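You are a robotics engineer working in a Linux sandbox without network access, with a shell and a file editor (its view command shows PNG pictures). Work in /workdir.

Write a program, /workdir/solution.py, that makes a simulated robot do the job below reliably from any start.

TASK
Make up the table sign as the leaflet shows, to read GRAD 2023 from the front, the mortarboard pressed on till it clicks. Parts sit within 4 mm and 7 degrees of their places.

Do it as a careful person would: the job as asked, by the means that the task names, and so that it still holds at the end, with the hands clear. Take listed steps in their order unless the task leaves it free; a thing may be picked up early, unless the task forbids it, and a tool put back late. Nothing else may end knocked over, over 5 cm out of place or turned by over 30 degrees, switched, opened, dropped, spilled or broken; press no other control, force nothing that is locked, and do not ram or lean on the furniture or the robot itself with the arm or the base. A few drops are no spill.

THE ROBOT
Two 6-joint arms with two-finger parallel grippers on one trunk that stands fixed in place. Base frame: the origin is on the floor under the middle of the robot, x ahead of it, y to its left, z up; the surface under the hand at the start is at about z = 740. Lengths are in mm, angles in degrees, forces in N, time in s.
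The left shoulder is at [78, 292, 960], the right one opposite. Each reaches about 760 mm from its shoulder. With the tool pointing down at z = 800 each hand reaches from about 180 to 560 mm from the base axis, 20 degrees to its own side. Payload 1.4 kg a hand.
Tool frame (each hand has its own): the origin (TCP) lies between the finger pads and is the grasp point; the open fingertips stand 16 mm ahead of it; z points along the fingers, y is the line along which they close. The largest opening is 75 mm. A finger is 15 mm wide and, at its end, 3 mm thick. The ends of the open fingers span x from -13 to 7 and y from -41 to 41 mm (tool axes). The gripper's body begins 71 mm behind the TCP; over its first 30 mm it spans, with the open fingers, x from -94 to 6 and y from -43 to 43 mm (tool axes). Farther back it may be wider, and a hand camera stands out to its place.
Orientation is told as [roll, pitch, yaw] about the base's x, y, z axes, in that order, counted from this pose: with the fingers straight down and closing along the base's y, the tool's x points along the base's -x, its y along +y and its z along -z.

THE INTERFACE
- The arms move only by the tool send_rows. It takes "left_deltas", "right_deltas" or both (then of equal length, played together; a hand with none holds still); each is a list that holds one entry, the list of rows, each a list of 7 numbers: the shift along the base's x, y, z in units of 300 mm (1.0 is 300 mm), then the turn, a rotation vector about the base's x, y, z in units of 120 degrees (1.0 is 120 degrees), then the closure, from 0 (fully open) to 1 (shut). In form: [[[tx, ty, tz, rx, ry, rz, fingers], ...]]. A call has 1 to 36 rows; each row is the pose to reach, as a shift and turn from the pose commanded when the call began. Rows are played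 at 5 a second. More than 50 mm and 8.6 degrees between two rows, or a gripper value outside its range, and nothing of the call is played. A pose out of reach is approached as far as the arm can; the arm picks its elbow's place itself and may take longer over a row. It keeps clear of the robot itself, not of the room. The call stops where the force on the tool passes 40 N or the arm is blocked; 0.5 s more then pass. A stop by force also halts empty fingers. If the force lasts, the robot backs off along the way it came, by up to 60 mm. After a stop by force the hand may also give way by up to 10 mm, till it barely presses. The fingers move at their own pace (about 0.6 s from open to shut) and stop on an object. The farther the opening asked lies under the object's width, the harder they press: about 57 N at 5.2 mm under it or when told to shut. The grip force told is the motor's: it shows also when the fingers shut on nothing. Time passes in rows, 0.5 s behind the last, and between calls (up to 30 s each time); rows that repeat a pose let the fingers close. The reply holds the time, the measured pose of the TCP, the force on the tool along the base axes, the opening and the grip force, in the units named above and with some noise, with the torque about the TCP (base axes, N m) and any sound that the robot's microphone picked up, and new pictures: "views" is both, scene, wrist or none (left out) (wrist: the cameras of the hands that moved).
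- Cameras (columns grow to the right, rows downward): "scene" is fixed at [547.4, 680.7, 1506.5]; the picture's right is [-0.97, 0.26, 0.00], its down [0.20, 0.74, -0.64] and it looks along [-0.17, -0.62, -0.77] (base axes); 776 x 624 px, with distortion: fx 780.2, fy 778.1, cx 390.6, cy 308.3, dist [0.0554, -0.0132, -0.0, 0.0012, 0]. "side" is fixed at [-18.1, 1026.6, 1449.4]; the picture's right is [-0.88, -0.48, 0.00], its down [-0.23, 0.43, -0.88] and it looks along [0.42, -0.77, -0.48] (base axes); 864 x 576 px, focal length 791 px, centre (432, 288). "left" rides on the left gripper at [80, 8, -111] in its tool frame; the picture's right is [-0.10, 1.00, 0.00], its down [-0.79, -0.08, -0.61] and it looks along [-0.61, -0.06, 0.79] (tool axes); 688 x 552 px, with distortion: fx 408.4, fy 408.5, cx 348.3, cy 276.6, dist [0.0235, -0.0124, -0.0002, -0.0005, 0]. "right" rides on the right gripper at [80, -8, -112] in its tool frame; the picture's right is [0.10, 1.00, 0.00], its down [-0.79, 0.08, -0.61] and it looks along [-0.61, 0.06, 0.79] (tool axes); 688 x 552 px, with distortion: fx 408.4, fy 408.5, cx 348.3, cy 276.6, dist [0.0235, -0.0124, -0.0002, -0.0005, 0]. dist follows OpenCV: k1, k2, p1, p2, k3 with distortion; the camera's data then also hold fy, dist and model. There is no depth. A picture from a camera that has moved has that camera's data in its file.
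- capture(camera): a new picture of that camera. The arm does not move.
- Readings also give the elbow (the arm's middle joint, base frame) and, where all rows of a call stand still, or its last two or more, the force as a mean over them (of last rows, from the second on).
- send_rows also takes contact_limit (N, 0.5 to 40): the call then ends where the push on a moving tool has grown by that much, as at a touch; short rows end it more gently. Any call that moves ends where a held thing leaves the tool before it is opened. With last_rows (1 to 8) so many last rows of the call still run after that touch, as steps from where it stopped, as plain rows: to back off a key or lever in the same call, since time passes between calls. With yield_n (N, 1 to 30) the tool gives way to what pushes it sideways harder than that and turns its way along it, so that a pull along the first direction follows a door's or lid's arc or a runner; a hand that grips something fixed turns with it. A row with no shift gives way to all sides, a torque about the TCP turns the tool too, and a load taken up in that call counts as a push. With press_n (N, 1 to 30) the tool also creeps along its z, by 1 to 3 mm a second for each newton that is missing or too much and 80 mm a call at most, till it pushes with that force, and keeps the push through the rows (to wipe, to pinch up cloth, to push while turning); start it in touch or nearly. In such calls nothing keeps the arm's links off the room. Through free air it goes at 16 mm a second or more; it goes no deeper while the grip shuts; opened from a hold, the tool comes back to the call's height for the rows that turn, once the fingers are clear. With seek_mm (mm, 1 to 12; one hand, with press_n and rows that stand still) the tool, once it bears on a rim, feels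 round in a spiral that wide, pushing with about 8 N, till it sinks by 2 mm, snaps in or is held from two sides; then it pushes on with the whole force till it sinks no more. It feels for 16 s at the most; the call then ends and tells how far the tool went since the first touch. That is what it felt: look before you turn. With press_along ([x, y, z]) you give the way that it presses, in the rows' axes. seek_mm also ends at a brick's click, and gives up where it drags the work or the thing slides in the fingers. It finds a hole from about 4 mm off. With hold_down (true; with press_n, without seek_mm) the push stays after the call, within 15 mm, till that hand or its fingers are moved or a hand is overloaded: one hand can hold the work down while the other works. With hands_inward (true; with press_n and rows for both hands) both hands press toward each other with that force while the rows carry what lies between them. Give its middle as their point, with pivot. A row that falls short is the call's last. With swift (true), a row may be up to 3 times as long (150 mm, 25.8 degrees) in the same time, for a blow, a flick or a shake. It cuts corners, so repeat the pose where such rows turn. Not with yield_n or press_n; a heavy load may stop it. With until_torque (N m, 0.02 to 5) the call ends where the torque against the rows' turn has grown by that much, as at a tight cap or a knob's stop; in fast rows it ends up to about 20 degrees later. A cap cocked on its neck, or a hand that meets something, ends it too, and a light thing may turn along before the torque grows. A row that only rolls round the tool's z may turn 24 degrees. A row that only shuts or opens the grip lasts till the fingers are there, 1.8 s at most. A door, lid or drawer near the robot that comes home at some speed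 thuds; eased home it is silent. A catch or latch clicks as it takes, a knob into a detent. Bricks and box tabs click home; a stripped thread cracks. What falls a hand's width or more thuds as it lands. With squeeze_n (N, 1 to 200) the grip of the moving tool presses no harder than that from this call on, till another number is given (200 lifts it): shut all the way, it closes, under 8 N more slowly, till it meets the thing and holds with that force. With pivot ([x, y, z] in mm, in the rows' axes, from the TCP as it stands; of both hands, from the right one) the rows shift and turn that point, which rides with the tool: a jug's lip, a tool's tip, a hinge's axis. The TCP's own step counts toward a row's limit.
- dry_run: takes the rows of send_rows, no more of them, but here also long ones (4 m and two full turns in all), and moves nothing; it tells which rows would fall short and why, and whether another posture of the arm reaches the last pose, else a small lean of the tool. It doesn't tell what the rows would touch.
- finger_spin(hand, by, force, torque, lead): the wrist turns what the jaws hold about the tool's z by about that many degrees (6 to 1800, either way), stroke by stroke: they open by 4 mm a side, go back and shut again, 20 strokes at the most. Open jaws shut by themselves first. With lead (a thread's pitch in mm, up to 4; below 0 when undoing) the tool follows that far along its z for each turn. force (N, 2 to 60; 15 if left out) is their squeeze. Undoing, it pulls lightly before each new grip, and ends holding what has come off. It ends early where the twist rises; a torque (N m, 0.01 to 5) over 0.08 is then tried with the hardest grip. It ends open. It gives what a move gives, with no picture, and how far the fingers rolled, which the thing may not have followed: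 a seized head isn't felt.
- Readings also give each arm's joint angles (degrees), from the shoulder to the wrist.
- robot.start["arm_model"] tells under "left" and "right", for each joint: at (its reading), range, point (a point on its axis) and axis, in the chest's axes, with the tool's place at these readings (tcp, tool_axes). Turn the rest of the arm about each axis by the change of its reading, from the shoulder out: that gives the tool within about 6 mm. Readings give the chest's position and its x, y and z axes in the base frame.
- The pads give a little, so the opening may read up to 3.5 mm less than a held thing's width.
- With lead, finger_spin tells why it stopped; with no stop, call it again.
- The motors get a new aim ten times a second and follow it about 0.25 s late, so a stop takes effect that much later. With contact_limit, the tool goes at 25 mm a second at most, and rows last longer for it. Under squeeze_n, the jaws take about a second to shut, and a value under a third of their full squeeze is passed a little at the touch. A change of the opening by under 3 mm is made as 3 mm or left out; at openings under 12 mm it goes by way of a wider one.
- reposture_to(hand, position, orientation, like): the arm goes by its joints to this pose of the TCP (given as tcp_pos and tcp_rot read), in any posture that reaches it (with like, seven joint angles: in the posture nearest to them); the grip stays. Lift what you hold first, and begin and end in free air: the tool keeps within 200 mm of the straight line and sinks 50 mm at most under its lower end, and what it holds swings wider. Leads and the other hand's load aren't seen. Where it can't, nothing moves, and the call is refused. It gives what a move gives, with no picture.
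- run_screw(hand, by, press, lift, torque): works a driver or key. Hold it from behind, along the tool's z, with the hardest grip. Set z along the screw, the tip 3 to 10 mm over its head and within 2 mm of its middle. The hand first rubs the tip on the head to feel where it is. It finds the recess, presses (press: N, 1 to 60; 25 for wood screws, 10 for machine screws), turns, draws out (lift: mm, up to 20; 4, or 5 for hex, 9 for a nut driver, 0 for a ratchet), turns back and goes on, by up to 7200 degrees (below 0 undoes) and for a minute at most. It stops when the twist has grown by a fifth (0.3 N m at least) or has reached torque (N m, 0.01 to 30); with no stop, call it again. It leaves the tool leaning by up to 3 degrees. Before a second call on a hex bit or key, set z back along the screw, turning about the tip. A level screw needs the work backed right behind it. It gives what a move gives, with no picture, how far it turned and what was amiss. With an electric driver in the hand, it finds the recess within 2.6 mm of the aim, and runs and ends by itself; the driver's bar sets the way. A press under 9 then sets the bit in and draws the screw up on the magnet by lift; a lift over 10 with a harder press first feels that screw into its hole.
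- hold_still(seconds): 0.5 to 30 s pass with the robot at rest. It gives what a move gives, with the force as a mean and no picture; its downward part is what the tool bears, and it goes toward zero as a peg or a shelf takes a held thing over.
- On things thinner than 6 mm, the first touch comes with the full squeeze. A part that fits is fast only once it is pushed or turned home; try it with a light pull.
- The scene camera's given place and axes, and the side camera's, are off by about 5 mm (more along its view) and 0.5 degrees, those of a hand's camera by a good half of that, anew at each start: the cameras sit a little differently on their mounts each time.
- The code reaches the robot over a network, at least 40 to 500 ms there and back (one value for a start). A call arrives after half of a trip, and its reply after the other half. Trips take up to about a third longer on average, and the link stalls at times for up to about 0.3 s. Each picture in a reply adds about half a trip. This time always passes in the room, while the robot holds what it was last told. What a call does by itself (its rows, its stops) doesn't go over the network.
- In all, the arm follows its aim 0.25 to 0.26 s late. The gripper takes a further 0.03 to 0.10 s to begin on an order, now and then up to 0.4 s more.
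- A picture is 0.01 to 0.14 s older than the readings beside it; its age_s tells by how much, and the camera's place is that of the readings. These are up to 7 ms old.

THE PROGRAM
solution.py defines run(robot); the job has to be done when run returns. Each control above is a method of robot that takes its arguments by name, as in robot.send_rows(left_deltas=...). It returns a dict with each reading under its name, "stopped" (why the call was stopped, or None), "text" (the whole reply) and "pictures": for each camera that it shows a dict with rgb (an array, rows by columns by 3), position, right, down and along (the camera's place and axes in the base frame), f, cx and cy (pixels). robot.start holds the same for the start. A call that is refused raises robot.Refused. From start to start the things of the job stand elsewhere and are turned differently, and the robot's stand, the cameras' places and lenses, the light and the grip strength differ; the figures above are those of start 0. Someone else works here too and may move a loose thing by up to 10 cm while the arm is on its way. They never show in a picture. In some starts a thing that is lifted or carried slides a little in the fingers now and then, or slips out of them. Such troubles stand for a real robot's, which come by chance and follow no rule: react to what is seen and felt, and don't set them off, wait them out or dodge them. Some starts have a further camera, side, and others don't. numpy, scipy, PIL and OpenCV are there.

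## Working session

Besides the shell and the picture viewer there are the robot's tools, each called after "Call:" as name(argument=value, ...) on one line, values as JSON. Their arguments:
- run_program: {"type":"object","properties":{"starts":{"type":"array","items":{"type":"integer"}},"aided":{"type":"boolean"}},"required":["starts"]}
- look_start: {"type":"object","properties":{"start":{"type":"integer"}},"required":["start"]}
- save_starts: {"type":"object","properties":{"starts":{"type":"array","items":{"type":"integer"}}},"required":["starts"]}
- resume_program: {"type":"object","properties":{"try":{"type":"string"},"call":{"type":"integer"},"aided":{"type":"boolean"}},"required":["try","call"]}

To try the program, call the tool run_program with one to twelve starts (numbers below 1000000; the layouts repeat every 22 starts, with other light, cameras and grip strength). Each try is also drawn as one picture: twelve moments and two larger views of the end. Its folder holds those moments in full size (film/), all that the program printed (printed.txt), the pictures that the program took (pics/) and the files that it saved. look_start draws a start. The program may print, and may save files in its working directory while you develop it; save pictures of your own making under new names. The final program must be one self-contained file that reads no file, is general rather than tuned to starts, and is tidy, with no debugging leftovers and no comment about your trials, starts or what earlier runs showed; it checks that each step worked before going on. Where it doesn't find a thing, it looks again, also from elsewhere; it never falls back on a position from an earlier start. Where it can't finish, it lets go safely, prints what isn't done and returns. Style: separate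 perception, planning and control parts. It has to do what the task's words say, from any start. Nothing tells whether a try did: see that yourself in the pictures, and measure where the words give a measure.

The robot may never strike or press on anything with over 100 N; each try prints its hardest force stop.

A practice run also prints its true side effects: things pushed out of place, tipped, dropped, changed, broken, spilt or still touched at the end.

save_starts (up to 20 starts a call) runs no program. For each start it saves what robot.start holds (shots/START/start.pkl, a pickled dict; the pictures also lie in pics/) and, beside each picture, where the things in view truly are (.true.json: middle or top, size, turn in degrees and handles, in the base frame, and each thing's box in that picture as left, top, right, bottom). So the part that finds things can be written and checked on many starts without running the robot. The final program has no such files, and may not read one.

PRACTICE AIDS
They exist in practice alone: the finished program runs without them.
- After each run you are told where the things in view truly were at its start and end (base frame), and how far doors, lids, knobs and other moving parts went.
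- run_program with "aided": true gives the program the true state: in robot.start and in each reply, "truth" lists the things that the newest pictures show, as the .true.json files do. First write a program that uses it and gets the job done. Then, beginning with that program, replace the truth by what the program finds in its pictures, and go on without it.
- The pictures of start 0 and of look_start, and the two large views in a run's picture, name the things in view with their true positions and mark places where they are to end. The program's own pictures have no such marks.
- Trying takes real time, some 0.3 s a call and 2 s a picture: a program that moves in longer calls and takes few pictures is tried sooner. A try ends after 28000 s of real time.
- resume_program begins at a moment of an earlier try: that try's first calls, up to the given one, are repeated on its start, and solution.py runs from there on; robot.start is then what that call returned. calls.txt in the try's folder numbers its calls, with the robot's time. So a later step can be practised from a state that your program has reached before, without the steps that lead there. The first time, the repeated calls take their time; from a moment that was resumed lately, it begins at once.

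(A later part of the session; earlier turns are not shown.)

```bash
cd /workdir && cat src/e_world.py
```

```text
# ======================================================================================
# Perception: where everything is
# ======================================================================================

# Standard deviations of a pose's step: shifts along x, y, z and turns about them.
ON_TABLE = (20, 20, 0.15, 0.1, 0.1, 20)
NUDGED = (2, 2, 0.01, 0.01, 0.01, 2)
ANY_WAY = (5, 5, 5, 6, 6, 6)
IN_SEAT = (0.3, 0.2, 1.5, 1, 1, 1)
WANDER = (0.7, 0.7, 0.7, 0.18, 0.18, 0.18)
FIT_FLOOR = (0.08, 0.08, 0.25, 0.08, 0.08, 0.05)

TABLE_AREA = ((130, -690), (820, 690))
GOOD_FIT, SURE_FIT, GOOD_LIKENESS = 0.55, 0.85, 0.6
VAGUE = 7.0


def variances(deviations):
    return np.diag(np.square(deviations, dtype=float))


class Frame:
    """A camera or a thing: a pose that is known against a parent, or against the base."""

    def __init__(self, parent=None, local=None):
        self.parent, self.local = parent, local

    @property
    def pose(self):
        return self.local if self.parent is None else self.parent.pose @ self.local


class Thing(Frame):
    def __init__(self, kind):
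        super().__init__()
        self.kind, self.shape = kind, shape_of(kind)
        self.colour = {"plinth": NAVY, "cap": BLACK}.get(kind, GOLD if kind.isalpha() else WHITE)
        self.handled = False
        # The cameras that have seen it where it lies, and how often in a row it has been missed.
        self.witnesses, self.misses = set(), 0

    @property
    def known(self):
        return self.local is not None and (self.parent is None or isinstance(self.parent, Arm)
                                           or self.parent.known)

    @property
    def middle(self):
        return apply(self.pose, self.shape.centre)


class Estimator:
    """A Kalman filter over poses and over the arms' errors, six numbers to a block."""

    def __init__(self):
        self.blocks = {}
        self.covariance = np.zeros((0, 0))

    def add(self, owner, name, deviations):
        size = len(self.covariance)
        self.blocks[owner, name] = slice(size, size + 6)
        self.covariance = np.pad(self.covariance, (0, 6))
        self.loosen(owner, name, variances(deviations))

    def loosen(self, owner, name, covariance, keep=1.0):
        """Keeps that share of what is known of a block, and adds to its uncertainty."""
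        block = self.blocks[owner, name]
        self.covariance[block] *= keep
        self.covariance[:, block] *= keep
        self.covariance[block, block] += covariance

    def jacobian(self, frame):
        """How a frame's pose in the base depends on the blocks."""
        J = np.zeros((6, len(self.covariance)))
        if isinstance(frame, Arm):
            joints = tool_jacobian(frame.hand, frame.q)
            J[:, self.blocks[frame, "offsets"]] = joints
            J[:, self.blocks[frame, "flex"]] = joints * gravity_levers(frame.hand, frame.q)
            J[:, self.blocks[frame, "base"]] = lever(frame.read[:3, 3] - frame.base[:3, 3])
            J[:, self.blocks[frame, "wander"]] = np.eye(6)
        elif frame.parent is None:
            J[:, self.blocks[frame, "local"]] = np.eye(6)
        else:
            parent = frame.parent.pose
            J = lever(parent[:3, :3] @ frame.local[:3, 3]) @ self.jacobian(frame.parent)
            J[:, self.blocks[frame, "local"]] = in_axes(parent)
        return J

    def relative(self, frame, viewer):
        """A frame's pose in the viewer's frame, and how that depends on the blocks."""
        seen, eye = frame.pose, viewer.pose
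        J = self.jacobian(frame) - lever(seen[:3, 3] - eye[:3, 3]) @ self.jacobian(viewer)
        return inverse(eye) @ seen, in_axes(eye).T @ J

    def predict(self, frame, viewer):
        T, J = self.relative(frame, viewer)
        return T, J @ self.covariance @ J.T + 1e-6 * np.eye(6)

    @staticmethod
    def _softened(fit):
        soften = np.linalg.inv(np.eye(6) + fit.information @ variances(FIT_FLOOR))
        return soften @ fit.information, soften @ fit.gradient

    def surprise(self, frame, viewer, fit):
        """The squared Mahalanobis distance between a fit and what was expected."""
        T, expected = self.predict(frame, viewer)
        H, gradient = self._softened(fit)
        pull = H @ difference(fit.pose, T) + gradient
        return pull @ np.linalg.solve(H @ expected @ H + H + 1e-4 * np.eye(6), pull)

    def absorb(self, frame, viewer, fit):
        H, gradient = self._softened(fit)
        total = np.zeros(len(self.covariance))
        for _ in range(2):
            T, J = self.relative(frame, viewer)
            spread = self.covariance @ J.T
            gain = spread @ np.linalg.inv(np.eye(6) + H @ J @ spread)
            step = gain @ (H @ (difference(fit.pose, T) + J @ total) + gradient) - total
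            total += step
            for (owner, name), block in self.blocks.items():
                value = getattr(owner, name)
                if value is not None and step[block].any():
                    setattr(owner, name,
                            nudged(value, step[block]) if value.ndim == 2 else value + step[block])
        self.covariance -= gain @ H @ spread.T
        self.covariance = (self.covariance + self.covariance.T) / 2


class World:
    """The arms, cameras and things, kept up to date from readings and pictures."""

    def __init__(self, start):
        self.random = np.random.default_rng(0)
        self.filter = Estimator()
        self.arms = {hand: Arm(hand) for hand in HANDS}
        for arm in self.arms.values():
            arm.take(start)
            self.filter.add(arm, "offsets", (1.0, 0.8, 0.8, 1.8, 1.8, 1.8))
            self.filter.add(arm, "flex", (0.01, 0.1, 0.1, 0.2, 0.25, 0.1))
            self.filter.add(arm, "base", (5, 5, 4, 0.5, 0.5, 0.5))
            self.filter.add(arm, "wander", WANDER)
        self.plinth = Thing("plinth")
        self.parts = [Thing(kind) for kind in KINDS]
        self.things = [self.plinth] + self.parts
        for thing in self.things:
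            self.filter.add(thing, "local", ON_TABLE)
        self.leaflet = Thing("leaflet")
        self.cameras = {}
        for name in CAMERAS:
            self._add_camera(Picture(name, start["pictures"][name]))

    def _add_camera(self, picture):
        arm = self.arms.get(picture.camera)
        camera = self.cameras[picture.camera] = Frame(arm, picture.eye)
        if arm is None:
            self.filter.add(camera, "local", (7, 7, 7, 0.5, 0.5, 0.5))
            return
        camera.local = inverse(arm.read) @ picture.eye
        self.filter.add(camera, "local", (3.5, 2.5, 3.5, 0.25, 0.25, 0.25))
        fit = fit_fingers(picture, arm.opening, *self.filter.predict(arm, camera), self.random)
        if fit.score > GOOD_FIT:
            self.filter.absorb(arm, camera, fit)

    def take(self, reply):
        """Takes in the arms' readings; what was learnt of an arm's small errors fades as it moves."""
        for arm in self.arms.values():
            before = arm.q
            arm.take(reply)
            keep = np.exp(-abs(arm.q - before).max() / 25 - 0.01)
            arm.wander = arm.wander * keep
            self.filter.loosen(arm, "wander", (1 - keep ** 2) * variances(WANDER), keep)
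            part = self.held(arm.hand)
            if part is not None:
                self.filter.loosen(part, "local", 0.01 * self._stir(part))

    def put(self, thing, parent, local, deviations):
        """Gives a thing a new pose; the deviations are in its parent's axes."""
        thing.parent, thing.local = parent, local
        thing.witnesses, thing.misses = set(), 0
        self.filter.loosen(thing, "local", variances(deviations), keep=0.0)

    def lose(self, thing):
        thing.parent = thing.local = None

    def attach(self, part, hand, grasp):
        """A hand has shut on a part, which squares it and centres it between the pads."""
        local = inverse(self.arms[hand].pose) @ part.pose
        local = turn(np.cross(local[:3, :3] @ grasp[:3, 1], Y) / RAD) @ local
        local = shift(y=-(local @ grasp)[1, 3]) @ local
        self.put(part, self.arms[hand], local, (2, 0.4, 2, 0.8, 3, 0.8))
        part.handled = True

    def held(self, hand):
        return next((part for part in self.parts if part.parent is self.arms[hand]), None)

    def occupant(self, step):
        """The part that sits in the seat of a step as it should, or None."""
        kind, seat = SEATS[step]
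        middle = shift(*shape_of(kind).centre)
        return next((part for part in self.parts if part.kind == kind and part.parent is self.plinth
                     and is_near(part.local @ middle, seat @ middle, 3.2, 6.0)), None)

    def bodies(self, without=()):
        """The shapes and poses of the things whose place is known."""
        return [(thing.shape, thing.pose) for thing in self.things + [self.leaflet]
                if thing.known and thing not in without]

    # ----- Following things from picture to picture

    def develop(self, camera, data):
        picture = Picture(camera, data)
        picture.eye = self.cameras[camera].pose
        if camera in HANDS:
            tool = inverse(self.cameras[camera].local)
            picture.hide([apply(tool, points)
                          for points in gripper_screens(camera, self.arms[camera].opening)])
        return picture

    def _screens(self, picture, without=()):
        """What may hide things from the camera, in its frame."""
        bodies = self.bodies(without) + [body for hand, arm in self.arms.items()
                                         if hand != picture.camera for body in arm.bodies()]
        back = inverse(self.cameras[picture.camera].pose)
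        return [(shape, back @ T) for shape, T in bodies]

    def _in_view(self, picture, thing):
        """Points of a thing that are in plain view, and their share of the side that it shows."""
        T = inverse(self.cameras[picture.camera].pose) @ thing.pose
        points, normals = (part[::len(part) // 150] for part in thing.shape.surface)
        points = apply(T, points)
        points = points[((normals @ T[:3, :3].T) * points).sum(1) < 0]
        shown = points[picture.shows(points)]
        shown = shown[~hidden(shown, self._screens(picture, [thing]), 1.0)]
        return shown, len(shown) / max(len(points), 1)

    def share_in_view(self, picture, thing):
        return self._in_view(picture, thing)[1]

    def observe(self, picture, first=()):
        """Brings the world up to date with a picture, and tells how well each thing in it fits."""
        scores = {}
        seated = [self.occupant(step) for step in range(len(SEATS))]
        others = [thing for thing in self.things if thing.known and thing not in [*seated, *first]]
        # Things in full view go first: a piece of a thing is easily taken for another piece.
        others.sort(key=lambda thing: self.share_in_view(picture, thing) < 0.8)
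        for thing in [*first, *others]:
            share = self.share_in_view(picture, thing) if thing.known else 0
            least = 0.12 if thing in first or thing is self.plinth else 0.5
            if share < least or (share < 0.8 and thing in others and self._is_vague(picture, thing)):
                continue
            score = self._refit(picture, thing, persist=thing in first)
            if score:
                scores[thing], thing.misses = score, 0
                thing.witnesses.add(picture.camera)
                if thing.kind == "cap":
                    self._find_tassel(picture, thing)
            elif (share > 0.6 and thing not in seated and thing.parent in (None, *scores)
                  and picture.camera in (*HANDS, *thing.witnesses) and self._is_gone(picture, thing)):
                thing.misses += 1
                if thing in first or thing.misses > 1:
                    self.lose(thing)
        for part in seated if picture.camera in HANDS and scores.get(self.plinth, 0) > 0.7 else ():
            if part is not None and self._lacks_paint(picture, part):
                self.lose(part)
        self.search(picture)
        return scores

    def _lacks_paint(self, picture, part):
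        """Whether a seated part's place is in view and doesn't have its colour."""
        points, share = self._in_view(picture, part)
        if share < 0.6:
            return False
        bright, yellow = picture.tones_at(points[None], 1.0)[0].T
        painted = {GOLD: yellow > 0.3, WHITE: bright + yellow > -0.9, BLACK: bright < -0.2}
        return painted[part.colour].mean() < 0.25

    def _is_vague(self, picture, thing):
        covariance = self.filter.predict(thing, self.cameras[picture.camera])[1]
        return covariance[0, 0] + covariance[1, 1] > VAGUE ** 2

    def _look_for(self, picture, thing, within):
        """How like a thing the picture is near its place, and where it shows the thing's middle."""
        back = inverse(self.cameras[picture.camera].pose)
        shape = thing.shape
        patch = Patch(picture, apply(back, thing.middle), shape.radius + within, shape.grain,
                      back[:3, 2], self._screens(picture, [thing]))
        likeness, found = patch.match(shape, back @ thing.pose)
        return likeness, found - patch.centre, patch.axes[:, :2]

    def _is_gone(self, picture, thing):
        likeness, offset, _ = self._look_for(picture, thing, 10)
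        return likeness < GOOD_LIKENESS - 0.1 or np.linalg.norm(offset) > 12

    def _narrowed(self, picture, thing, T, covariance):
        """A vague pose and its covariance, once the thing's look has been matched in the picture."""
        likeness, offset, axes = self._look_for(picture, thing, 45)
        if likeness < GOOD_LIKENESS:
            return T, covariance
        H = axes.T @ lever(T[:3, :3] @ thing.shape.centre)[:3]
        gain = covariance @ H.T @ np.linalg.inv(H @ covariance @ H.T + thing.shape.grain ** 2 * np.eye(2))
        return nudged(T, gain @ axes.T @ offset), covariance - gain @ H @ covariance

    def _find_tassel(self, picture, cap):
        """Turns the square cap by quarters till its cord lies where the picture shows it."""
        T = inverse(self.cameras[picture.camera].pose) @ cap.pose
        cord = lattice((-1.5, -25, BOARD_TOP + 0.5), (1.5, -9, BOARD_TOP + 0.5), 0.75)
        cords = apply(T @ rot_z([0, 90, 180, 270]), cord)
        points = cords.reshape(-1, 3)
        shown = picture.shows(points) & ~hidden(points, self._screens(picture, [cap]), 1.0)
        yellow = picture.tones_at(cords, 0.5)[..., 1] * shown.reshape(4, -1)
        yellow = np.percentile(yellow, 80, axis=1)
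        if T[:3, 2] @ T[:3, 3] < 0 and yellow.max() > np.sort(yellow)[-2] + 0.2:
            cap.local = cap.local @ rot_z(90 * yellow.argmax())

    def _stir(self, thing):
        """How a thing may have been nudged or have slid, in its parent's axes."""
        if thing.parent is self.plinth:
            return variances((0.4, 0.3, 2.5, 1.2, 1.2, 0.8))
        if thing.parent is not None:
            return variances((2.5, 0.2, 2.5, 0.5, 5, 0.5))
        return variances(NUDGED if lies_flat(thing) else ANY_WAY)

    def _refit(self, picture, thing, persist):
        """Fits a thing near its pose, farther off only if need be, and gives the fit's score."""
        camera = self.cameras[picture.camera]
        screens = self._screens(picture, [thing])
        T, covariance = self.filter.predict(thing, camera)
        if self._is_vague(picture, thing):
            T, covariance = self._narrowed(picture, thing, T, covariance)
        axes = in_axes(inverse(camera.pose) @ (thing.parent.pose if thing.parent else np.eye(4)))
        stir = self._stir(thing)
        # Seen edge on, a character fits wrong poses nearly as well as its own.
        edge_on = thing.kind in OUTLINES and abs(unit(apply(T, thing.shape.centre)) @ T[:3, 1]) < 0.3
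        best = None
        for widen in (0.05,) if edge_on else (0.1, 1, 4, 9) if persist else (0.1, 1):
            loose = covariance + widen * axes @ stir @ axes.T
            fit = fit_shape(picture, thing.shape, T, loose, screens, self.random)
            if fit is None:
                break
            if best is None or fit.score > best.score + 0.07:
                best = fit
            if best.score > 0.72:
                break
        if best is None or best.score < GOOD_FIT:
            return 0.0
        for _ in range(3):
            if self.filter.surprise(thing, camera, best) < 30:
                break
            if edge_on:
                return 0.0
            self.filter.loosen(thing, "local", stir)
            stir = 4 * stir
        self.filter.absorb(thing, camera, best)
        return best.score

    # ----- Searching for things

    def search(self, picture):
        """Looks in the seats and all over the table for the things whose place isn't known."""
        for step, (kind, seat) in enumerate(SEATS):
            part = next((part for part in self.parts if part.kind == kind and part.handled
                         and part.local is None), None)
            if part is not None and self.plinth.known and self.occupant(step) is None:
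                self.put(part, self.plinth, seat, IN_SEAT)
                if self.share_in_view(picture, part) < 0.4 or self._refit(picture, part, False) < 0.65:
                    self.lose(part)
        for colour in (NAVY, GOLD, WHITE, BLACK):
            group = [thing for thing in self.things if thing.colour == colour]
            for spot in self._spots(picture, colour) if any(t.local is None for t in group) else ():
                wanted = [thing for thing in group if thing.local is None]
                if not wanted or any(shape.distance(apply(inverse(T), spot[None]))[0] < 5
                                     for shape, T in self.bodies()):
                    continue
                kind, fit, flat = self.identify(picture, spot, group, wanted)
                thing = next((thing for thing in wanted if thing.kind == kind), None)
                if thing is not None:
                    self._enter(picture, thing, fit, flat)

    def confirm(self, picture, thing):
        """Whether a close picture bears out what a thing is and how it lies; if not, it is put right."""
        group = [one for one in self.things if one.colour == thing.colour]
        kind, fit, flat = self.identify(picture, thing.middle, group, [thing], without=[thing])
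        if kind == thing.kind:
            found = self.cameras[picture.camera].pose @ fit.pose
            if any(is_near(T, thing.pose, 6, 10) for T in found @ thing.shape.symmetries):
                return True
        self.lose(thing)
        loose = [one for one in group if one.kind == kind and one.parent is None]
        if loose:
            self._enter(picture, min(loose, key=lambda one: one.known), fit, flat)
        return False

    def _enter(self, picture, thing, fit, flat):
        camera = self.cameras[picture.camera]
        T = camera.pose @ fit.pose
        if flat:
            self.put(thing, None, laid_flat(thing.shape, T), ON_TABLE)
        else:
            self.put(thing, None, T, (20, 20, 8, 15, 15, 20))
        self.filter.absorb(thing, camera, fit)
        thing.witnesses.add(picture.camera)
        if thing.kind == "cap":
            self._find_tassel(picture, thing)

    def _spots(self, picture, colour):
        """Places on the table where the picture shows unexplained patches of a colour."""
        eye = self.cameras[picture.camera].pose
        step = 6
        xs, ys = (np.arange(low, high, step) for low, high in zip(*TABLE_AREA))
        table = np.stack(np.meshgrid(xs, ys, [TABLE_Z + 1], indexing="ij"), -1)[:, :, 0]
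        points = apply(inverse(eye), table)
        shown = picture.shows(points)
        free = shown.copy()
        free[free] = ~hidden(points[free], self._screens(picture), 3.0)
        bright, yellow = np.moveaxis(picture.tones_at(points, 3.0), -1, 0)
        plain = free & (abs(bright) < 0.5) & (abs(yellow) < 0.2)
        bright = bright - (ndimage.gaussian_filter(bright * plain, 10)
                           / (ndimage.gaussian_filter(1.0 * plain, 10) + 0.01))
        likely, width, least, height = {
            NAVY: ((yellow < -0.22) & (bright < -0.3), 7, 0.3, 50),
            GOLD: (yellow > 0.4, 3, 0.2, 12),
            WHITE: ((bright > 0.2) & (abs(yellow) < 0.3), 2.5, 0.1, 15),
            BLACK: ((bright < -0.5) & (abs(yellow) < 0.22), 3, 0.4, 18)}[colour]
        density = ndimage.gaussian_filter(1.0 * (likely & free), width)
        density += self.random.uniform(0, 1e-4, density.shape)
        peaks = (density == ndimage.maximum_filter(density, int(3 * width))) & (density > least)
        # A patch that runs out of the area is likely to be furniture or floor, and comes last.
        patches = ndimage.label(likely & shown)[0]
        outer = np.isin(patches, np.r_[patches[[0, -1]].ravel(), patches[:, [0, -1]].ravel()])
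        rank = ndimage.maximum_filter(outer & likely & shown, int(2 * width)) - density
        spots = table[peaks][np.argsort(rank[peaks])]
        spots += (eye[:3, 3] - spots) * height / (eye[2, 3] - TABLE_Z)
        return spots[:14]

    def identify(self, picture, spot, group, wanted, without=()):
        """Which kind of the group lies at a spot, with its fit and whether it lies flat."""
        camera = self.cameras[picture.camera]
        back = inverse(camera.pose)
        screens = self._screens(picture, without)
        first = group[0].shape
        patch = Patch(picture, apply(back, spot), 1.6 * first.radius, first.grain, back[:3, 2],
                      screens)
        handled = {thing.kind for thing in wanted if thing.handled}
        matches = []
        for kind in dict.fromkeys(thing.kind for thing in group):
            shape = shape_of(kind)
            for rest in shape.rests if kind in handled else shape.rests[:1]:
                turns = rot_z(np.arange(0, 360, 12)) @ rest
                tried = [(*patch.match(shape, back @ turned), turned) for turned in turns]
                tried.sort(key=lambda match: -match[0])
                matches += [(*match, kind) for match in tried[:2]]
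        matches.sort(key=lambda match: -match[0])
        best = (0, None, None, False)
        for likeness, middle, turned, kind in matches[:4]:
            if likeness < max(GOOD_LIKENESS - 0.15, matches[0][0] - 0.12):
                break
            shape = shape_of(kind)
            ray = apply(camera.pose, middle) - camera.pose[:3, 3]
            height = apply(shape.resting(turned), shape.centre)[2]
            middle = camera.pose[:3, 3] + ray * (height - camera.pose[2, 3]) / ray[2]
            for flat in (True, False) if kind in handled else (True,):
                fit = self._fit_new(picture, shape, shape.resting(turned, *middle[:2]), flat, screens)
                if fit is None or fit.score < GOOD_FIT:
                    continue
                likeness = patch.match(shape, fit.pose)[0]
                merit = likeness + 0.5 * fit.score - 0.05 * (not flat)
                if likeness > GOOD_LIKENESS and merit > best[0]:
                    best = (merit, kind, fit, flat)
        return best[1:]

    def _fit_new(self, picture, shape, T, flat, screens):
        camera = self.cameras[picture.camera]
        eye = camera.pose
        middle = apply(T, shape.centre)
        J = lever(middle - eye[:3, 3]) @ self.filter.jacobian(camera)
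        # The match has fixed the middle on a ray: what the camera's error leaves open is the
        # depth along that ray and the lean.
        error = J @ self.filter.covariance @ J.T
        ray = unit(middle - eye[:3, 3])
        slide = np.diag([0.0, 0, 0, 1, 1, 0])
        slide[:3, 2] = ray / ray[2]
        reach = 1.5 * shape.grain
        covariance = slide @ error @ slide.T + variances(
            (reach, reach, 0.2, 0.2, 0.2, 5) if flat else (reach, reach, 6, 12, 12, 6))
        axes = in_axes(eye).T @ lever(T[:3, 3] - middle)
        return fit_shape(picture, shape, inverse(eye) @ T, axes @ covariance @ axes.T, screens,
                         self.random)

    def find_leaflet(self, pictures):
        """Places the leaflet where the pictures look most like its print, if they do clearly."""
        def likeness(places, grain):
            sheet = lattice((-204, 6), (204, 291), 1.6 * grain)
            ink = sum(dark * np.clip(box_distance(sheet, low, high) / grain - 0.5, -1, 0)
                      for low, high, dark in PRINT)
            T = rot_z(places[:, 2]) @ rot_y(30)
            T[:, :3, 3] = np.c_[places[:, :2], np.full(len(places), TABLE_Z)]
            total = np.zeros(len(places))
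            for picture in pictures:
                points = apply(inverse(picture.eye) @ T, np.c_[np.zeros(len(sheet)), sheet])
                shown = picture.shows(points)
                count = shown.sum(1, keepdims=True) + 1e-6
                a, b = (shown * (tone - (shown * tone).sum(1, keepdims=True) / count)
                        for tone in (ink, picture.tones_at(points, grain / 2)[..., 0]))
                alike = (a * b).sum(1) / np.sqrt((a * a).sum(1) * (b * b).sum(1) + 10)
                total += np.sqrt(shown.mean(1)) * alike * abs(alike)
            return total

        places = lattice((560, -320, -24), (800, 320, 24), 16)
        for grain in (16, 10, 7):
            merit = likeness(places, grain)
            best = places[np.argsort(-merit)[:8]]
            around = lattice((-1, -1, -1), (1, 1, 1), 0.5) * (0.6, 0.6, 0.45) * grain
            places = (best[:, None] + around).reshape(-1, 3)
        if merit.max() > 0.5:
            self.leaflet.local = shift(*best[0, :2], TABLE_Z) @ rot_z(best[0, 2])


def nearest_rest(shape, T):
    """The way of resting that a pose is nearest to, and the angle from it."""
    cosines = [rest[2, :3] @ T[2, :3] for rest in shape.rests]
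    return shape.rests[np.argmax(cosines)], np.arccos(min(max(cosines), 1.0)) / RAD


def laid_flat(shape, T):
    """The resting pose on the table that is nearest to a pose."""
    rest, _ = nearest_rest(shape, T)
    spin = T[:3, :3] @ rest[:3, :3].T
    angle = heading((spin[0, 0] + spin[1, 1], spin[1, 0] - spin[0, 1]))
    return shape.resting(rot_z(angle) @ rest, *apply(T, shape.centre)[:2])


def lies_flat(thing):
    return is_near(thing.pose, laid_flat(thing.shape, thing.pose), 2, 2)
```

```bash
cd /workdir && cat src/f_space.py src/h_control.py
```

```text
# ======================================================================================
# Planning: room to move
# ======================================================================================

FAR = 60.0
# From careful to bold: the clearance on the way, how fast it has to grow away from a cramped end,
# and how many random waypoints are tried.
ROUTE_TERMS = ((22, 0.25, 0), (22, 0.25, 25), (22, 0.25, 60), (22, 0.08, 25), (10, 0.03, 60))
ARM_BERTH = 18.0
PARKED = np.array([-20.0, -5.0, 100.0, 78.0, 90.0, -20.0])

Load = collections.namedtuple("Load", "shape local")


def block(low, high):
    return Shape(low, high, lambda points: box_distance(points, low, high)), np.eye(4)


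# The table, the robot's stand and trunk, and the wall.
FIXTURES = [block((-900, -1500, 0), (1500, 1500, TABLE_Z)),
            block((-900, -560, 0), (170, 560, 880)),
            block((-900, -520, 0), (140, 520, 1020)),
            block((950, -1500, 0), (1500, 1500, 2500))]


def swollen(bodies, by):
    return [(Shape(shape.low - by, shape.high + by,
                   lambda points, shape=shape: shape.distance(points) - by), T) for shape, T in bodies]


def gaps_to(bodies, points, radii=0.0):
    """For each stack of balls, how far it is from the nearest of the bodies, up to FAR."""
    reach = FAR + np.max(radii)
    radii = np.broadcast_to(radii, points.shape[:-1])
    gaps = np.full(len(points), FAR)
    lows, highs = points.min(1), points.max(1)
    for shape, T in bodies:
        corners = apply(T, shell(shape.low, shape.high, 1e9))
        near = ((lows < corners.max(0) + reach) & (highs > corners.min(0) - reach)).all(1)
        local = apply(inverse(T), points[near])
        gap = box_distance(local, shape.low, shape.high) - radii[near]
        close = gap < FAR / 2
        gap[close] = shape.distance(local[close]) - radii[near][close]
        gaps[near] = np.minimum(gaps[near], gap.min(1))
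    return gaps


def gripper_gaps(bodies, tools, opening):
    """The clearance of a gripper at a stack of poses; its rear is given a wider berth."""
    balls = gripper_balls(round(opening))
    berth = 0.03 * np.linalg.norm(balls[:, [0, 2]] - (0, 16), axis=1)
    return gaps_to(bodies, apply(tools, balls[:, :3]), balls[:, 3] + berth)


def link_gaps(bodies, frames):
    """The clearance of forearm and wrist, for a stack of an arm's link frames."""
    elbow, end, wrist = frames[1:4, :, :3, 3]
    motor = wrist + 58 * frames[2, :, :3, 0]
    balls = np.stack([0.5 * elbow + 0.5 * end, 0.25 * elbow + 0.75 * end, end, wrist, motor], 1)
    return gaps_to(bodies, balls, 55.0)


class Space:
    """The room that an arm has among some bodies, with its opening and what it holds."""

    def __init__(self, arm, bodies, opening, load=None):
        self.arm, self.bodies, self.opening, self.load = arm, bodies + FIXTURES, opening, load

    def gaps(self, qs):
        """The clearance at each row of joint readings."""
        frames = self.arm.frames(qs)
        gaps = np.minimum(gripper_gaps(self.bodies, frames[-1], self.opening),
                          link_gaps(self.bodies, frames))
        if self.load is not None:
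            hull = apply(frames[-1] @ self.load.local, self.load.shape.hull)
            gaps = np.minimum(gaps, gaps_to(self.bodies, hull))
        return gaps

    def raised(self, q):
        """Readings that hold the tool higher than q does, and nearer the shoulder."""
        T = self.arm.frames(q)[-1]
        inward = unit((60, 300 * side_of(self.arm.hand), T[2, 3]) - T[:3, 3])
        moves = [shift(*(up * Z + back * inward)) @ T
                 for up, back in ((50, 0), (110, 0), (110, 60), (180, 60), (0, 80))]
        qs = self.arm.angles(np.array(moves + [T @ shift(z=-70)]))
        return list(qs[joint_room(qs) > 2])

    def route(self, goal, random):
        """Joint readings to pass, in straight legs, from here to the goal; None if barred."""
        start = self.arm.q
        ends = np.array([start, goal])
        end_gaps = self.gaps(ends)
        end_points = self.arm.frames(ends)[-1][:, :3, 3]
        if end_gaps[1] < -12:
            return None

        def is_free(gap, growth, a, b):
            qs = np.linspace(a, b, int(abs(b - a).max() / 2.5) + 2)
            away = np.linalg.norm(self.arm.frames(qs)[-1][:, None, :3, 3] - end_points, axis=-1)
            near_ends = np.minimum(0.8 * end_gaps, end_gaps) - 1 + growth * away
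            return np.all(self.gaps(qs) >= np.minimum(gap, near_ends.min(1)))

        vias = self.raised(start) + self.raised(goal) + self.raised((start + goal) / 2) + [PARKED]
        for gap, growth, extra in ROUTE_TERMS:
            drawn = random.uniform(ends.min(0) - 25, ends.max(0) + 25, (4 * extra + 1, 6))
            drawn = drawn[(joint_room(drawn) > 5) & (self.gaps(drawn) > gap)][:extra]
            route = shortest_route([start, goal] + vias + list(drawn),
                                   functools.partial(is_free, gap, growth))
            if route is not None:
                return route
        return None


def shortest_route(nodes, is_free):
    """The shortest way from the first node to the second, testing legs only as they are needed."""
    nodes = np.array(nodes)
    lengths = np.linalg.norm((nodes[:, None] - nodes) * (1, 1, 1, 0.6, 0.6, 0.3), axis=-1) + 10
    tested = set()
    for _ in range(150):
        before = csgraph.dijkstra(lengths, indices=0, return_predecessors=True)[1]
        if before[1] < 0:
            break
        chain = [1]
        while chain[0] != 0:
            chain.insert(0, before[chain[0]])
        for leg in set(zip(chain, chain[1:])) - tested:
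            if not is_free(*nodes[list(leg)]):
                lengths[leg] = lengths[leg[::-1]] = 0
                break
            tested.add(leg)
        else:
            return nodes[chain[1:]]
    return None


# ======================================================================================
# Planning: ways to take hold
# ======================================================================================

TIP_HEIGHT = 3.0

# The tool's pose in the thing's frame, the width that it grips, the opening with which it comes
# and goes, and a cost.
Grasp = collections.namedtuple("Grasp", "local width opening cost")


def jaws(point, closing, outward, width, gapes, cost=0.0, pad=9.0):
    """The grasps, either way round, that pinch a point from the outward side."""
    return [Grasp(pose(np.c_[np.cross(outward, y), y, -outward], point + pad * outward), width,
                  min(width + gape, FULL_OPENING), cost + 3.0 * i)
            for y in (closing, -closing) for i, gape in enumerate(gapes)]


def leaning(axis, toward, angle):
    return axis * np.cos(angle * RAD) + toward * np.sin(angle * RAD)


@functools.lru_cache(None)
def seating_grasps(kind):
    """The grasps with which a part can be set in its seat."""
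    if kind == "cap":
        middle = Z * (BOARD_LOW + BOARD_TOP) / 2
        return [grasp for lean in range(-50, 51, 10) for grasp in
                jaws(middle, X, leaning(Z, Y, lean), 2 * BOARD, (21, 10), abs(lean) / 8, pad=5.0)]
    top = Z * (shape_of(kind).high[2] - 9)
    return [grasp for lean in range(-40, 41, 10) for grasp in
            jaws(top, Y, leaning(Z, X, lean), 2 * HALF_THICKNESS, (14,), abs(lean) / 5, pad=0.0)]


@functools.lru_cache(None)
def picking_grasps(kind):
    """The grasps with which a part can be taken from the table, however it rests."""
    grasps = list(seating_grasps(kind))
    if kind == "cap":
        for angle, lean in itertools.product((-50, 50), range(-40, 41, 20)):
            closing = leaning(X, Y, angle)
            outward = leaning(-Z, np.cross(Z, closing), lean)
            grasps += jaws(Z * 2.5, closing, outward, 2 * CROWN, (20,), 5.0)
        for side, lean in itertools.product((-X, X), range(0, 51, 10)):
            beside_tassel = Z * (BOARD_LOW + BOARD_TOP) / 2 + 14 * side
            grasps += jaws(beside_tassel, Y, leaning(Z, side, lean), 2 * BOARD, (21,), 8.0, pad=5.0)
        return grasps
    half, _, height = shape_of(kind).high
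    for face, lean in itertools.product((-Y, Y), (*range(-50, 41, 10), 45, 50)):
        depth = TIP_HEIGHT - HALF_THICKNESS + 7 * (np.cos(lean * RAD) + abs(np.sin(lean * RAD)))
        for z, cost in ((FOOT / 2 + 1, 0.0), (height - 0.75 * half, 6.0)):
            grasps += jaws(z * Z + depth * face, X, leaning(face, -Z, lean), 2 * half, (22, 10),
                           cost + abs(lean - 20) / 15)
    for angle in range(50, 311, 20):
        foot = np.array([(half - 10) * np.sin(angle * RAD), 0, FOOT / 2 + 1])
        grasps += jaws(foot, Y, leaning(Z, X, angle), 2 * HALF_THICKNESS, (20,), 3.0, pad=5.0)
    return grasps


@functools.lru_cache(None)
def sliding_grasps():
    """The grasps by which the plinth is slid: across its upper tier, or between two slots."""
    grasps = []
    for lean in range(-45, 46, 15):
        for x in range(-120, 121, 40):
            grasps += jaws(np.array([x, 30, UPPER_TIER - 14]), Y, leaning(Z, X, lean), 60.0, (15,),
                           abs(x) / 20)
        for x in (-66, 0, 66) if abs(lean) >= 30 else ():
            grasps += jaws(np.array([x, 30, UPPER_TIER + 3.5]), X, leaning(Z, Y, lean), 13.4, (24,),
                           6 + abs(x) / 10)
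    return grasps


def touches(shape, T):
    """The poses, as grasps, in which shut fingertips hover over the flat top of a thing at T."""
    points, normals = shape.surface
    tops = points[normals @ T[2, :3] > 0.9]
    placed = apply(T, tops)
    merits = placed[:, 2] - shape.distance(tops - 6 * T[2, :3]) - 0.02 * placed[:, 0]
    over = inverse(T) @ shift(*placed[merits.argmax()] + 8 * Z) if len(tops) else None
    return [Grasp(over @ rot_z(yaw) @ rot_y(-lean) @ DOWN @ rot_z(roll) @ shift(z=-16), 0.0, 0.0,
                  lean / 10)
            for yaw in range(-90, 91, 15) for lean in range(0, 61, 10) for roll in range(0, 360, 45)
            if over is not None]


# ======================================================================================
# Control
# ======================================================================================

# The longest shift and turn of a row.
BRISK, STEADY, GENTLE = (36.0, 7.5), (14.0, 3.0), (4.0, 1.0)
MOST_ROWS = 36
# How stiffly each joint follows its aim, in N m a radian.
STIFFNESS = np.array([80.0, 80.0, 80.0, 10.0, 10.0, 10.0])


class Trouble(Exception):
    """A step didn't work."""


def friction_lag(hand, q, way):
    """How far friction keeps each joint behind its aim as it turns one way or the other."""
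    load = abs(gravity_levers(hand, q))
    return ((0.16, 0, 0, 0.26, 0.28, 0.22)
            + load * np.where(way > 0, (0, 0.28, 0.21, 0.3, 0.3, 0), (0, 0.4, 0.31, 0.3, 0.3, 0)))


def spaced(start, end, pose_at, pace):
    """The points of a straight line at which the tool's poses are no more than a row apart."""
    count = 1
    while True:
        points = np.linspace(start, end, count + 1)
        poses = [pose_at(point) for point in points]
        excess = np.max([np.divide(apart(a, b), pace) for a, b in zip(poses, poses[1:])])
        if excess <= 1:
            return list(points[1:])
        count = max(count + 1, int(count * excess))


class Rig:
    """Moves the arms and takes pictures, and keeps the world up to date with the replies."""

    def __init__(self, robot, world, planner):
        self.robot, self.world, self.planner, self.arms = robot, world, planner, world.arms
        self._guess_aims()
        self.openings = dict.fromkeys(HANDS, FULL_OPENING)
        self.widths = {}
        self.clicked = False

    def _guess_aims(self):
        """Rows count from the last aim. At the start and after a stop, that is only roughly known."""
        self.aims = {hand: arm.read for hand, arm in self.arms.items()}
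        self.aim_is_exact = dict.fromkeys(HANDS, False)

    def _take(self, reply):
        self.world.take(reply)
        self.clicked |= any(word in str(reply.get("heard")) for word in ("click", "snap"))
        for hand in HANDS:
            part = self.world.held(hand)
            if part is not None and abs(self.arms[hand].opening - self.widths[hand]) > 4:
                self.world.lose(part)
                raise Trouble(f"the {part.kind} slipped from the {hand} hand")

    def play(self, hand, poses):
        """Sends the aim through some poses, as they are read."""
        for first in range(0, len(poses), MOST_ROWS):
            chunk = poses[first:first + MOST_ROWS]
            steps = np.array([difference(T, self.aims[hand]) for T in chunk])
            closure = np.full(len(chunk), 1 - self.openings[hand] / FULL_OPENING)
            rows = np.c_[steps[:, :3] / 300, steps[:, 3:] / 120, closure]
            reply = self.robot.send_rows(**{hand + "_deltas": [rows.tolist()]})
            self.aims[hand] = chunk[-1]
            stop = reply["stopped"] or next((key for key in reply if "out of reach" in key), None)
            try:
                self._take(reply)
            finally:
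                if stop:
                    self._guess_aims()
            if stop:
                raise Trouble(f"the {hand} arm didn't get there: {stop}")

    def _follow(self, hand, qs):
        """Moves through joint readings, aiming ahead of each joint by its friction."""
        last = self.arms[hand].q
        lead = np.nan_to_num(joint_angles(hand, self.aims[hand]) - last)
        if not np.all(joint_room(np.array(qs)) > -10):
            raise Trouble(f"the {hand} arm can't reach")
        aims = []
        for q in qs:
            way = np.sign(q - last) * (abs(q - last) > 0.03)
            lag = friction_lag(hand, q, way)
            lead = np.where(way == 0, lead, way * np.clip(way * lead, 0.9 * lag, 2.2 * lag))
            last = np.where(way == 0, last, q)
            aims.append(tool_pose(hand, last + lead))
        poses, before = [], self.aims[hand]
        for aim in aims:
            poses += [between(before, aim, share)
                      for share in spaced(0, 1, functools.partial(between, before, aim), (48, 8.4))]
            before = aim
        self.play(hand, poses + poses[-1:] * 2)

    def _fix_aim(self, hand):
        """Sets a hand's aim outright, to the pose that it has."""
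        T = self.arms[hand].read
        orientation = Rotation.from_matrix((T @ DOWN)[:3, :3]).as_euler("xyz", degrees=True)
        try:
            reply = self.robot.reposture_to(hand=hand, position=T[:3, 3].tolist(),
                                            orientation=orientation.tolist())
        except self.robot.Refused:
            return
        self.aims[hand], self.aim_is_exact[hand] = T, True
        self._take(reply)

    def travel(self, hand, q, opening=None):
        """Goes to joint readings by a free route, opening as asked on the way."""
        arm = self.arms[hand]
        if not self.aim_is_exact[hand] and arm.pose[2, 3] > TABLE_Z + 40:
            self._fix_aim(hand)
        opening = self.openings[hand] if opening is None else opening
        route = self.planner.route(hand, q, max(opening, arm.opening))
        if route is None:
            raise Trouble(f"no free route for the {hand} arm")
        self.openings[hand] = opening
        qs, pose_at = [], functools.partial(tool_pose, hand)
        for start, end in zip([arm.q, *route], route):
            leg = [start] + spaced(start, end, pose_at, BRISK)
            qs += [0.65 * start + 0.35 * leg[1], *leg[1:-1], 0.35 * leg[-2] + 0.65 * end, end]
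        self._follow(hand, qs)

    def park(self, hand):
        """Takes a hand out of the way, after the other if that one bars it."""
        if abs(self.arms[hand].q - PARKED).max() > 3:
            if self.planner.route(hand, PARKED, self.arms[hand].opening) is None:
                self.travel(other(hand), PARKED)
            self.travel(hand, PARKED)

    def glide(self, hand, T, pace=STEADY):
        """Moves the tool in a straight line to a true pose."""
        arm = self.arms[hand]
        pose_at = functools.partial(between, arm.pose, T)
        shares = [0.0] + spaced(0, 1, pose_at, pace)
        shares.insert(-1, 0.3 * shares[-2] + 0.7)
        qs = arm.angles(np.array([pose_at(share) for share in shares]))
        self._follow(hand, list(qs[1:] - qs[0] + arm.q))

    def settle(self, hand, T, tolerance, point=(0.0, 0.0, 0.0), slack=1.0):
        """Glides to a pose, and corrects till a point of the tool is within a tolerance of its place.

        Its height may be off by slack times as much.
        """
        for count in range(6):
            now = self.arms[hand].pose
            miss = np.linalg.norm((apply(now, point) - apply(T, point)) / (1, 1, slack))
            if miss < tolerance * (1 + 0.1 * count) and apart(now, T)[1] < 0.6 + tolerance / 2:
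                return
            if count >= 2 and apart(now, T)[0] > 14 - 1.5 * count:
                raise Trouble(f"the {hand} hand is held up")
            self.glide(hand, T)

    def drag(self, hand, T):
        """Glides to a pose against a load, aiming beyond it by as much as the tool falls short."""
        arm, aim = self.arms[hand], T
        for _ in range(3):
            self.glide(hand, aim)
            aim = nudged(aim, difference(T, arm.pose))
            if is_near(arm.pose, T, 10, 4) or not joint_room(arm.angles(aim)) > 0:
                return

    def stroke(self, hand, way, depth=20.0):
        """Bears down with the fingertips, draws them along, and eases off."""
        corners = [shift(*offset) @ self.aims[hand] for offset in (0 * Z, -depth * Z, way - depth * Z, way)]
        self.play(hand, [between(a, b, share) for a, b in zip(corners, corners[1:])
                         for share in spaced(0, 1, functools.partial(between, a, b), GENTLE) + [1]])

    def set_opening(self, hand, opening):
        self.openings[hand] = opening
        self.play(hand, [self.aims[hand]] * 4)

    def grip(self, hand, width):
        """Shuts the fingers, and tells whether they hold something of that width."""
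        self.set_opening(hand, 0.0)
        self.widths[hand] = self.arms[hand].opening
        return -5 < self.widths[hand] - width < 2.5

    def _aim_for_force(self, hand, point):
        """The soft joints turn an aim beyond the pose into a force at a point of the tool: this
        gives the function from that force to the aim."""
        arm = self.arms[hand]
        levers = (lever(arm.pose[:3, :3] @ point) @ tool_jacobian(hand, arm.q))[:3] / RAD / 1000
        q = joint_angles(hand, self.aims[hand])
        return lambda force: tool_pose(hand, q + force @ levers / STIFFNESS / RAD)

    def wiggle(self, hand, point, down=7.0, sideways=0.7):
        """Pushes down lightly at a point of the tool while urging it round in circles."""
        aim = self._aim_for_force(hand, point)
        shares = np.clip(np.minimum(np.arange(24) / 6, np.arange(21, -3, -1) / 3), 0, 1)
        self.play(hand, [aim(apply(rot_z(45 * i), share * np.array([sideways, 0, -down])))
                         for i, share in enumerate(shares)])

    def press(self, hand, point, forces):
        """Presses straight down with one force after another till something clicks, and eases off."""
        aim = self._aim_for_force(hand, point)

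        def ramp(start, end):
            return [aim(-force * Z) for force in np.linspace(start, end, int(abs(end - start) / 2.5) + 2)]

        before = 0.0
        for force in forces:
            self.play(hand, ramp(before, force) + ramp(force, force))
            before = force
            if self.clicked:
                break
        self.play(hand, ramp(before, 0) + ramp(0, 0))

    def picture(self, camera):
        return self.world.develop(camera, self.robot.capture(camera=camera)["pictures"][camera])

    def look(self, cameras, first=()):
        """Takes pictures, and gives the best fit of each thing that they show."""
        scores = {}
        for camera in cameras:
            for thing, score in self.world.observe(self.picture(camera), first).items():
                scores[thing] = max(score, scores.get(thing, 0))
        return scores
```

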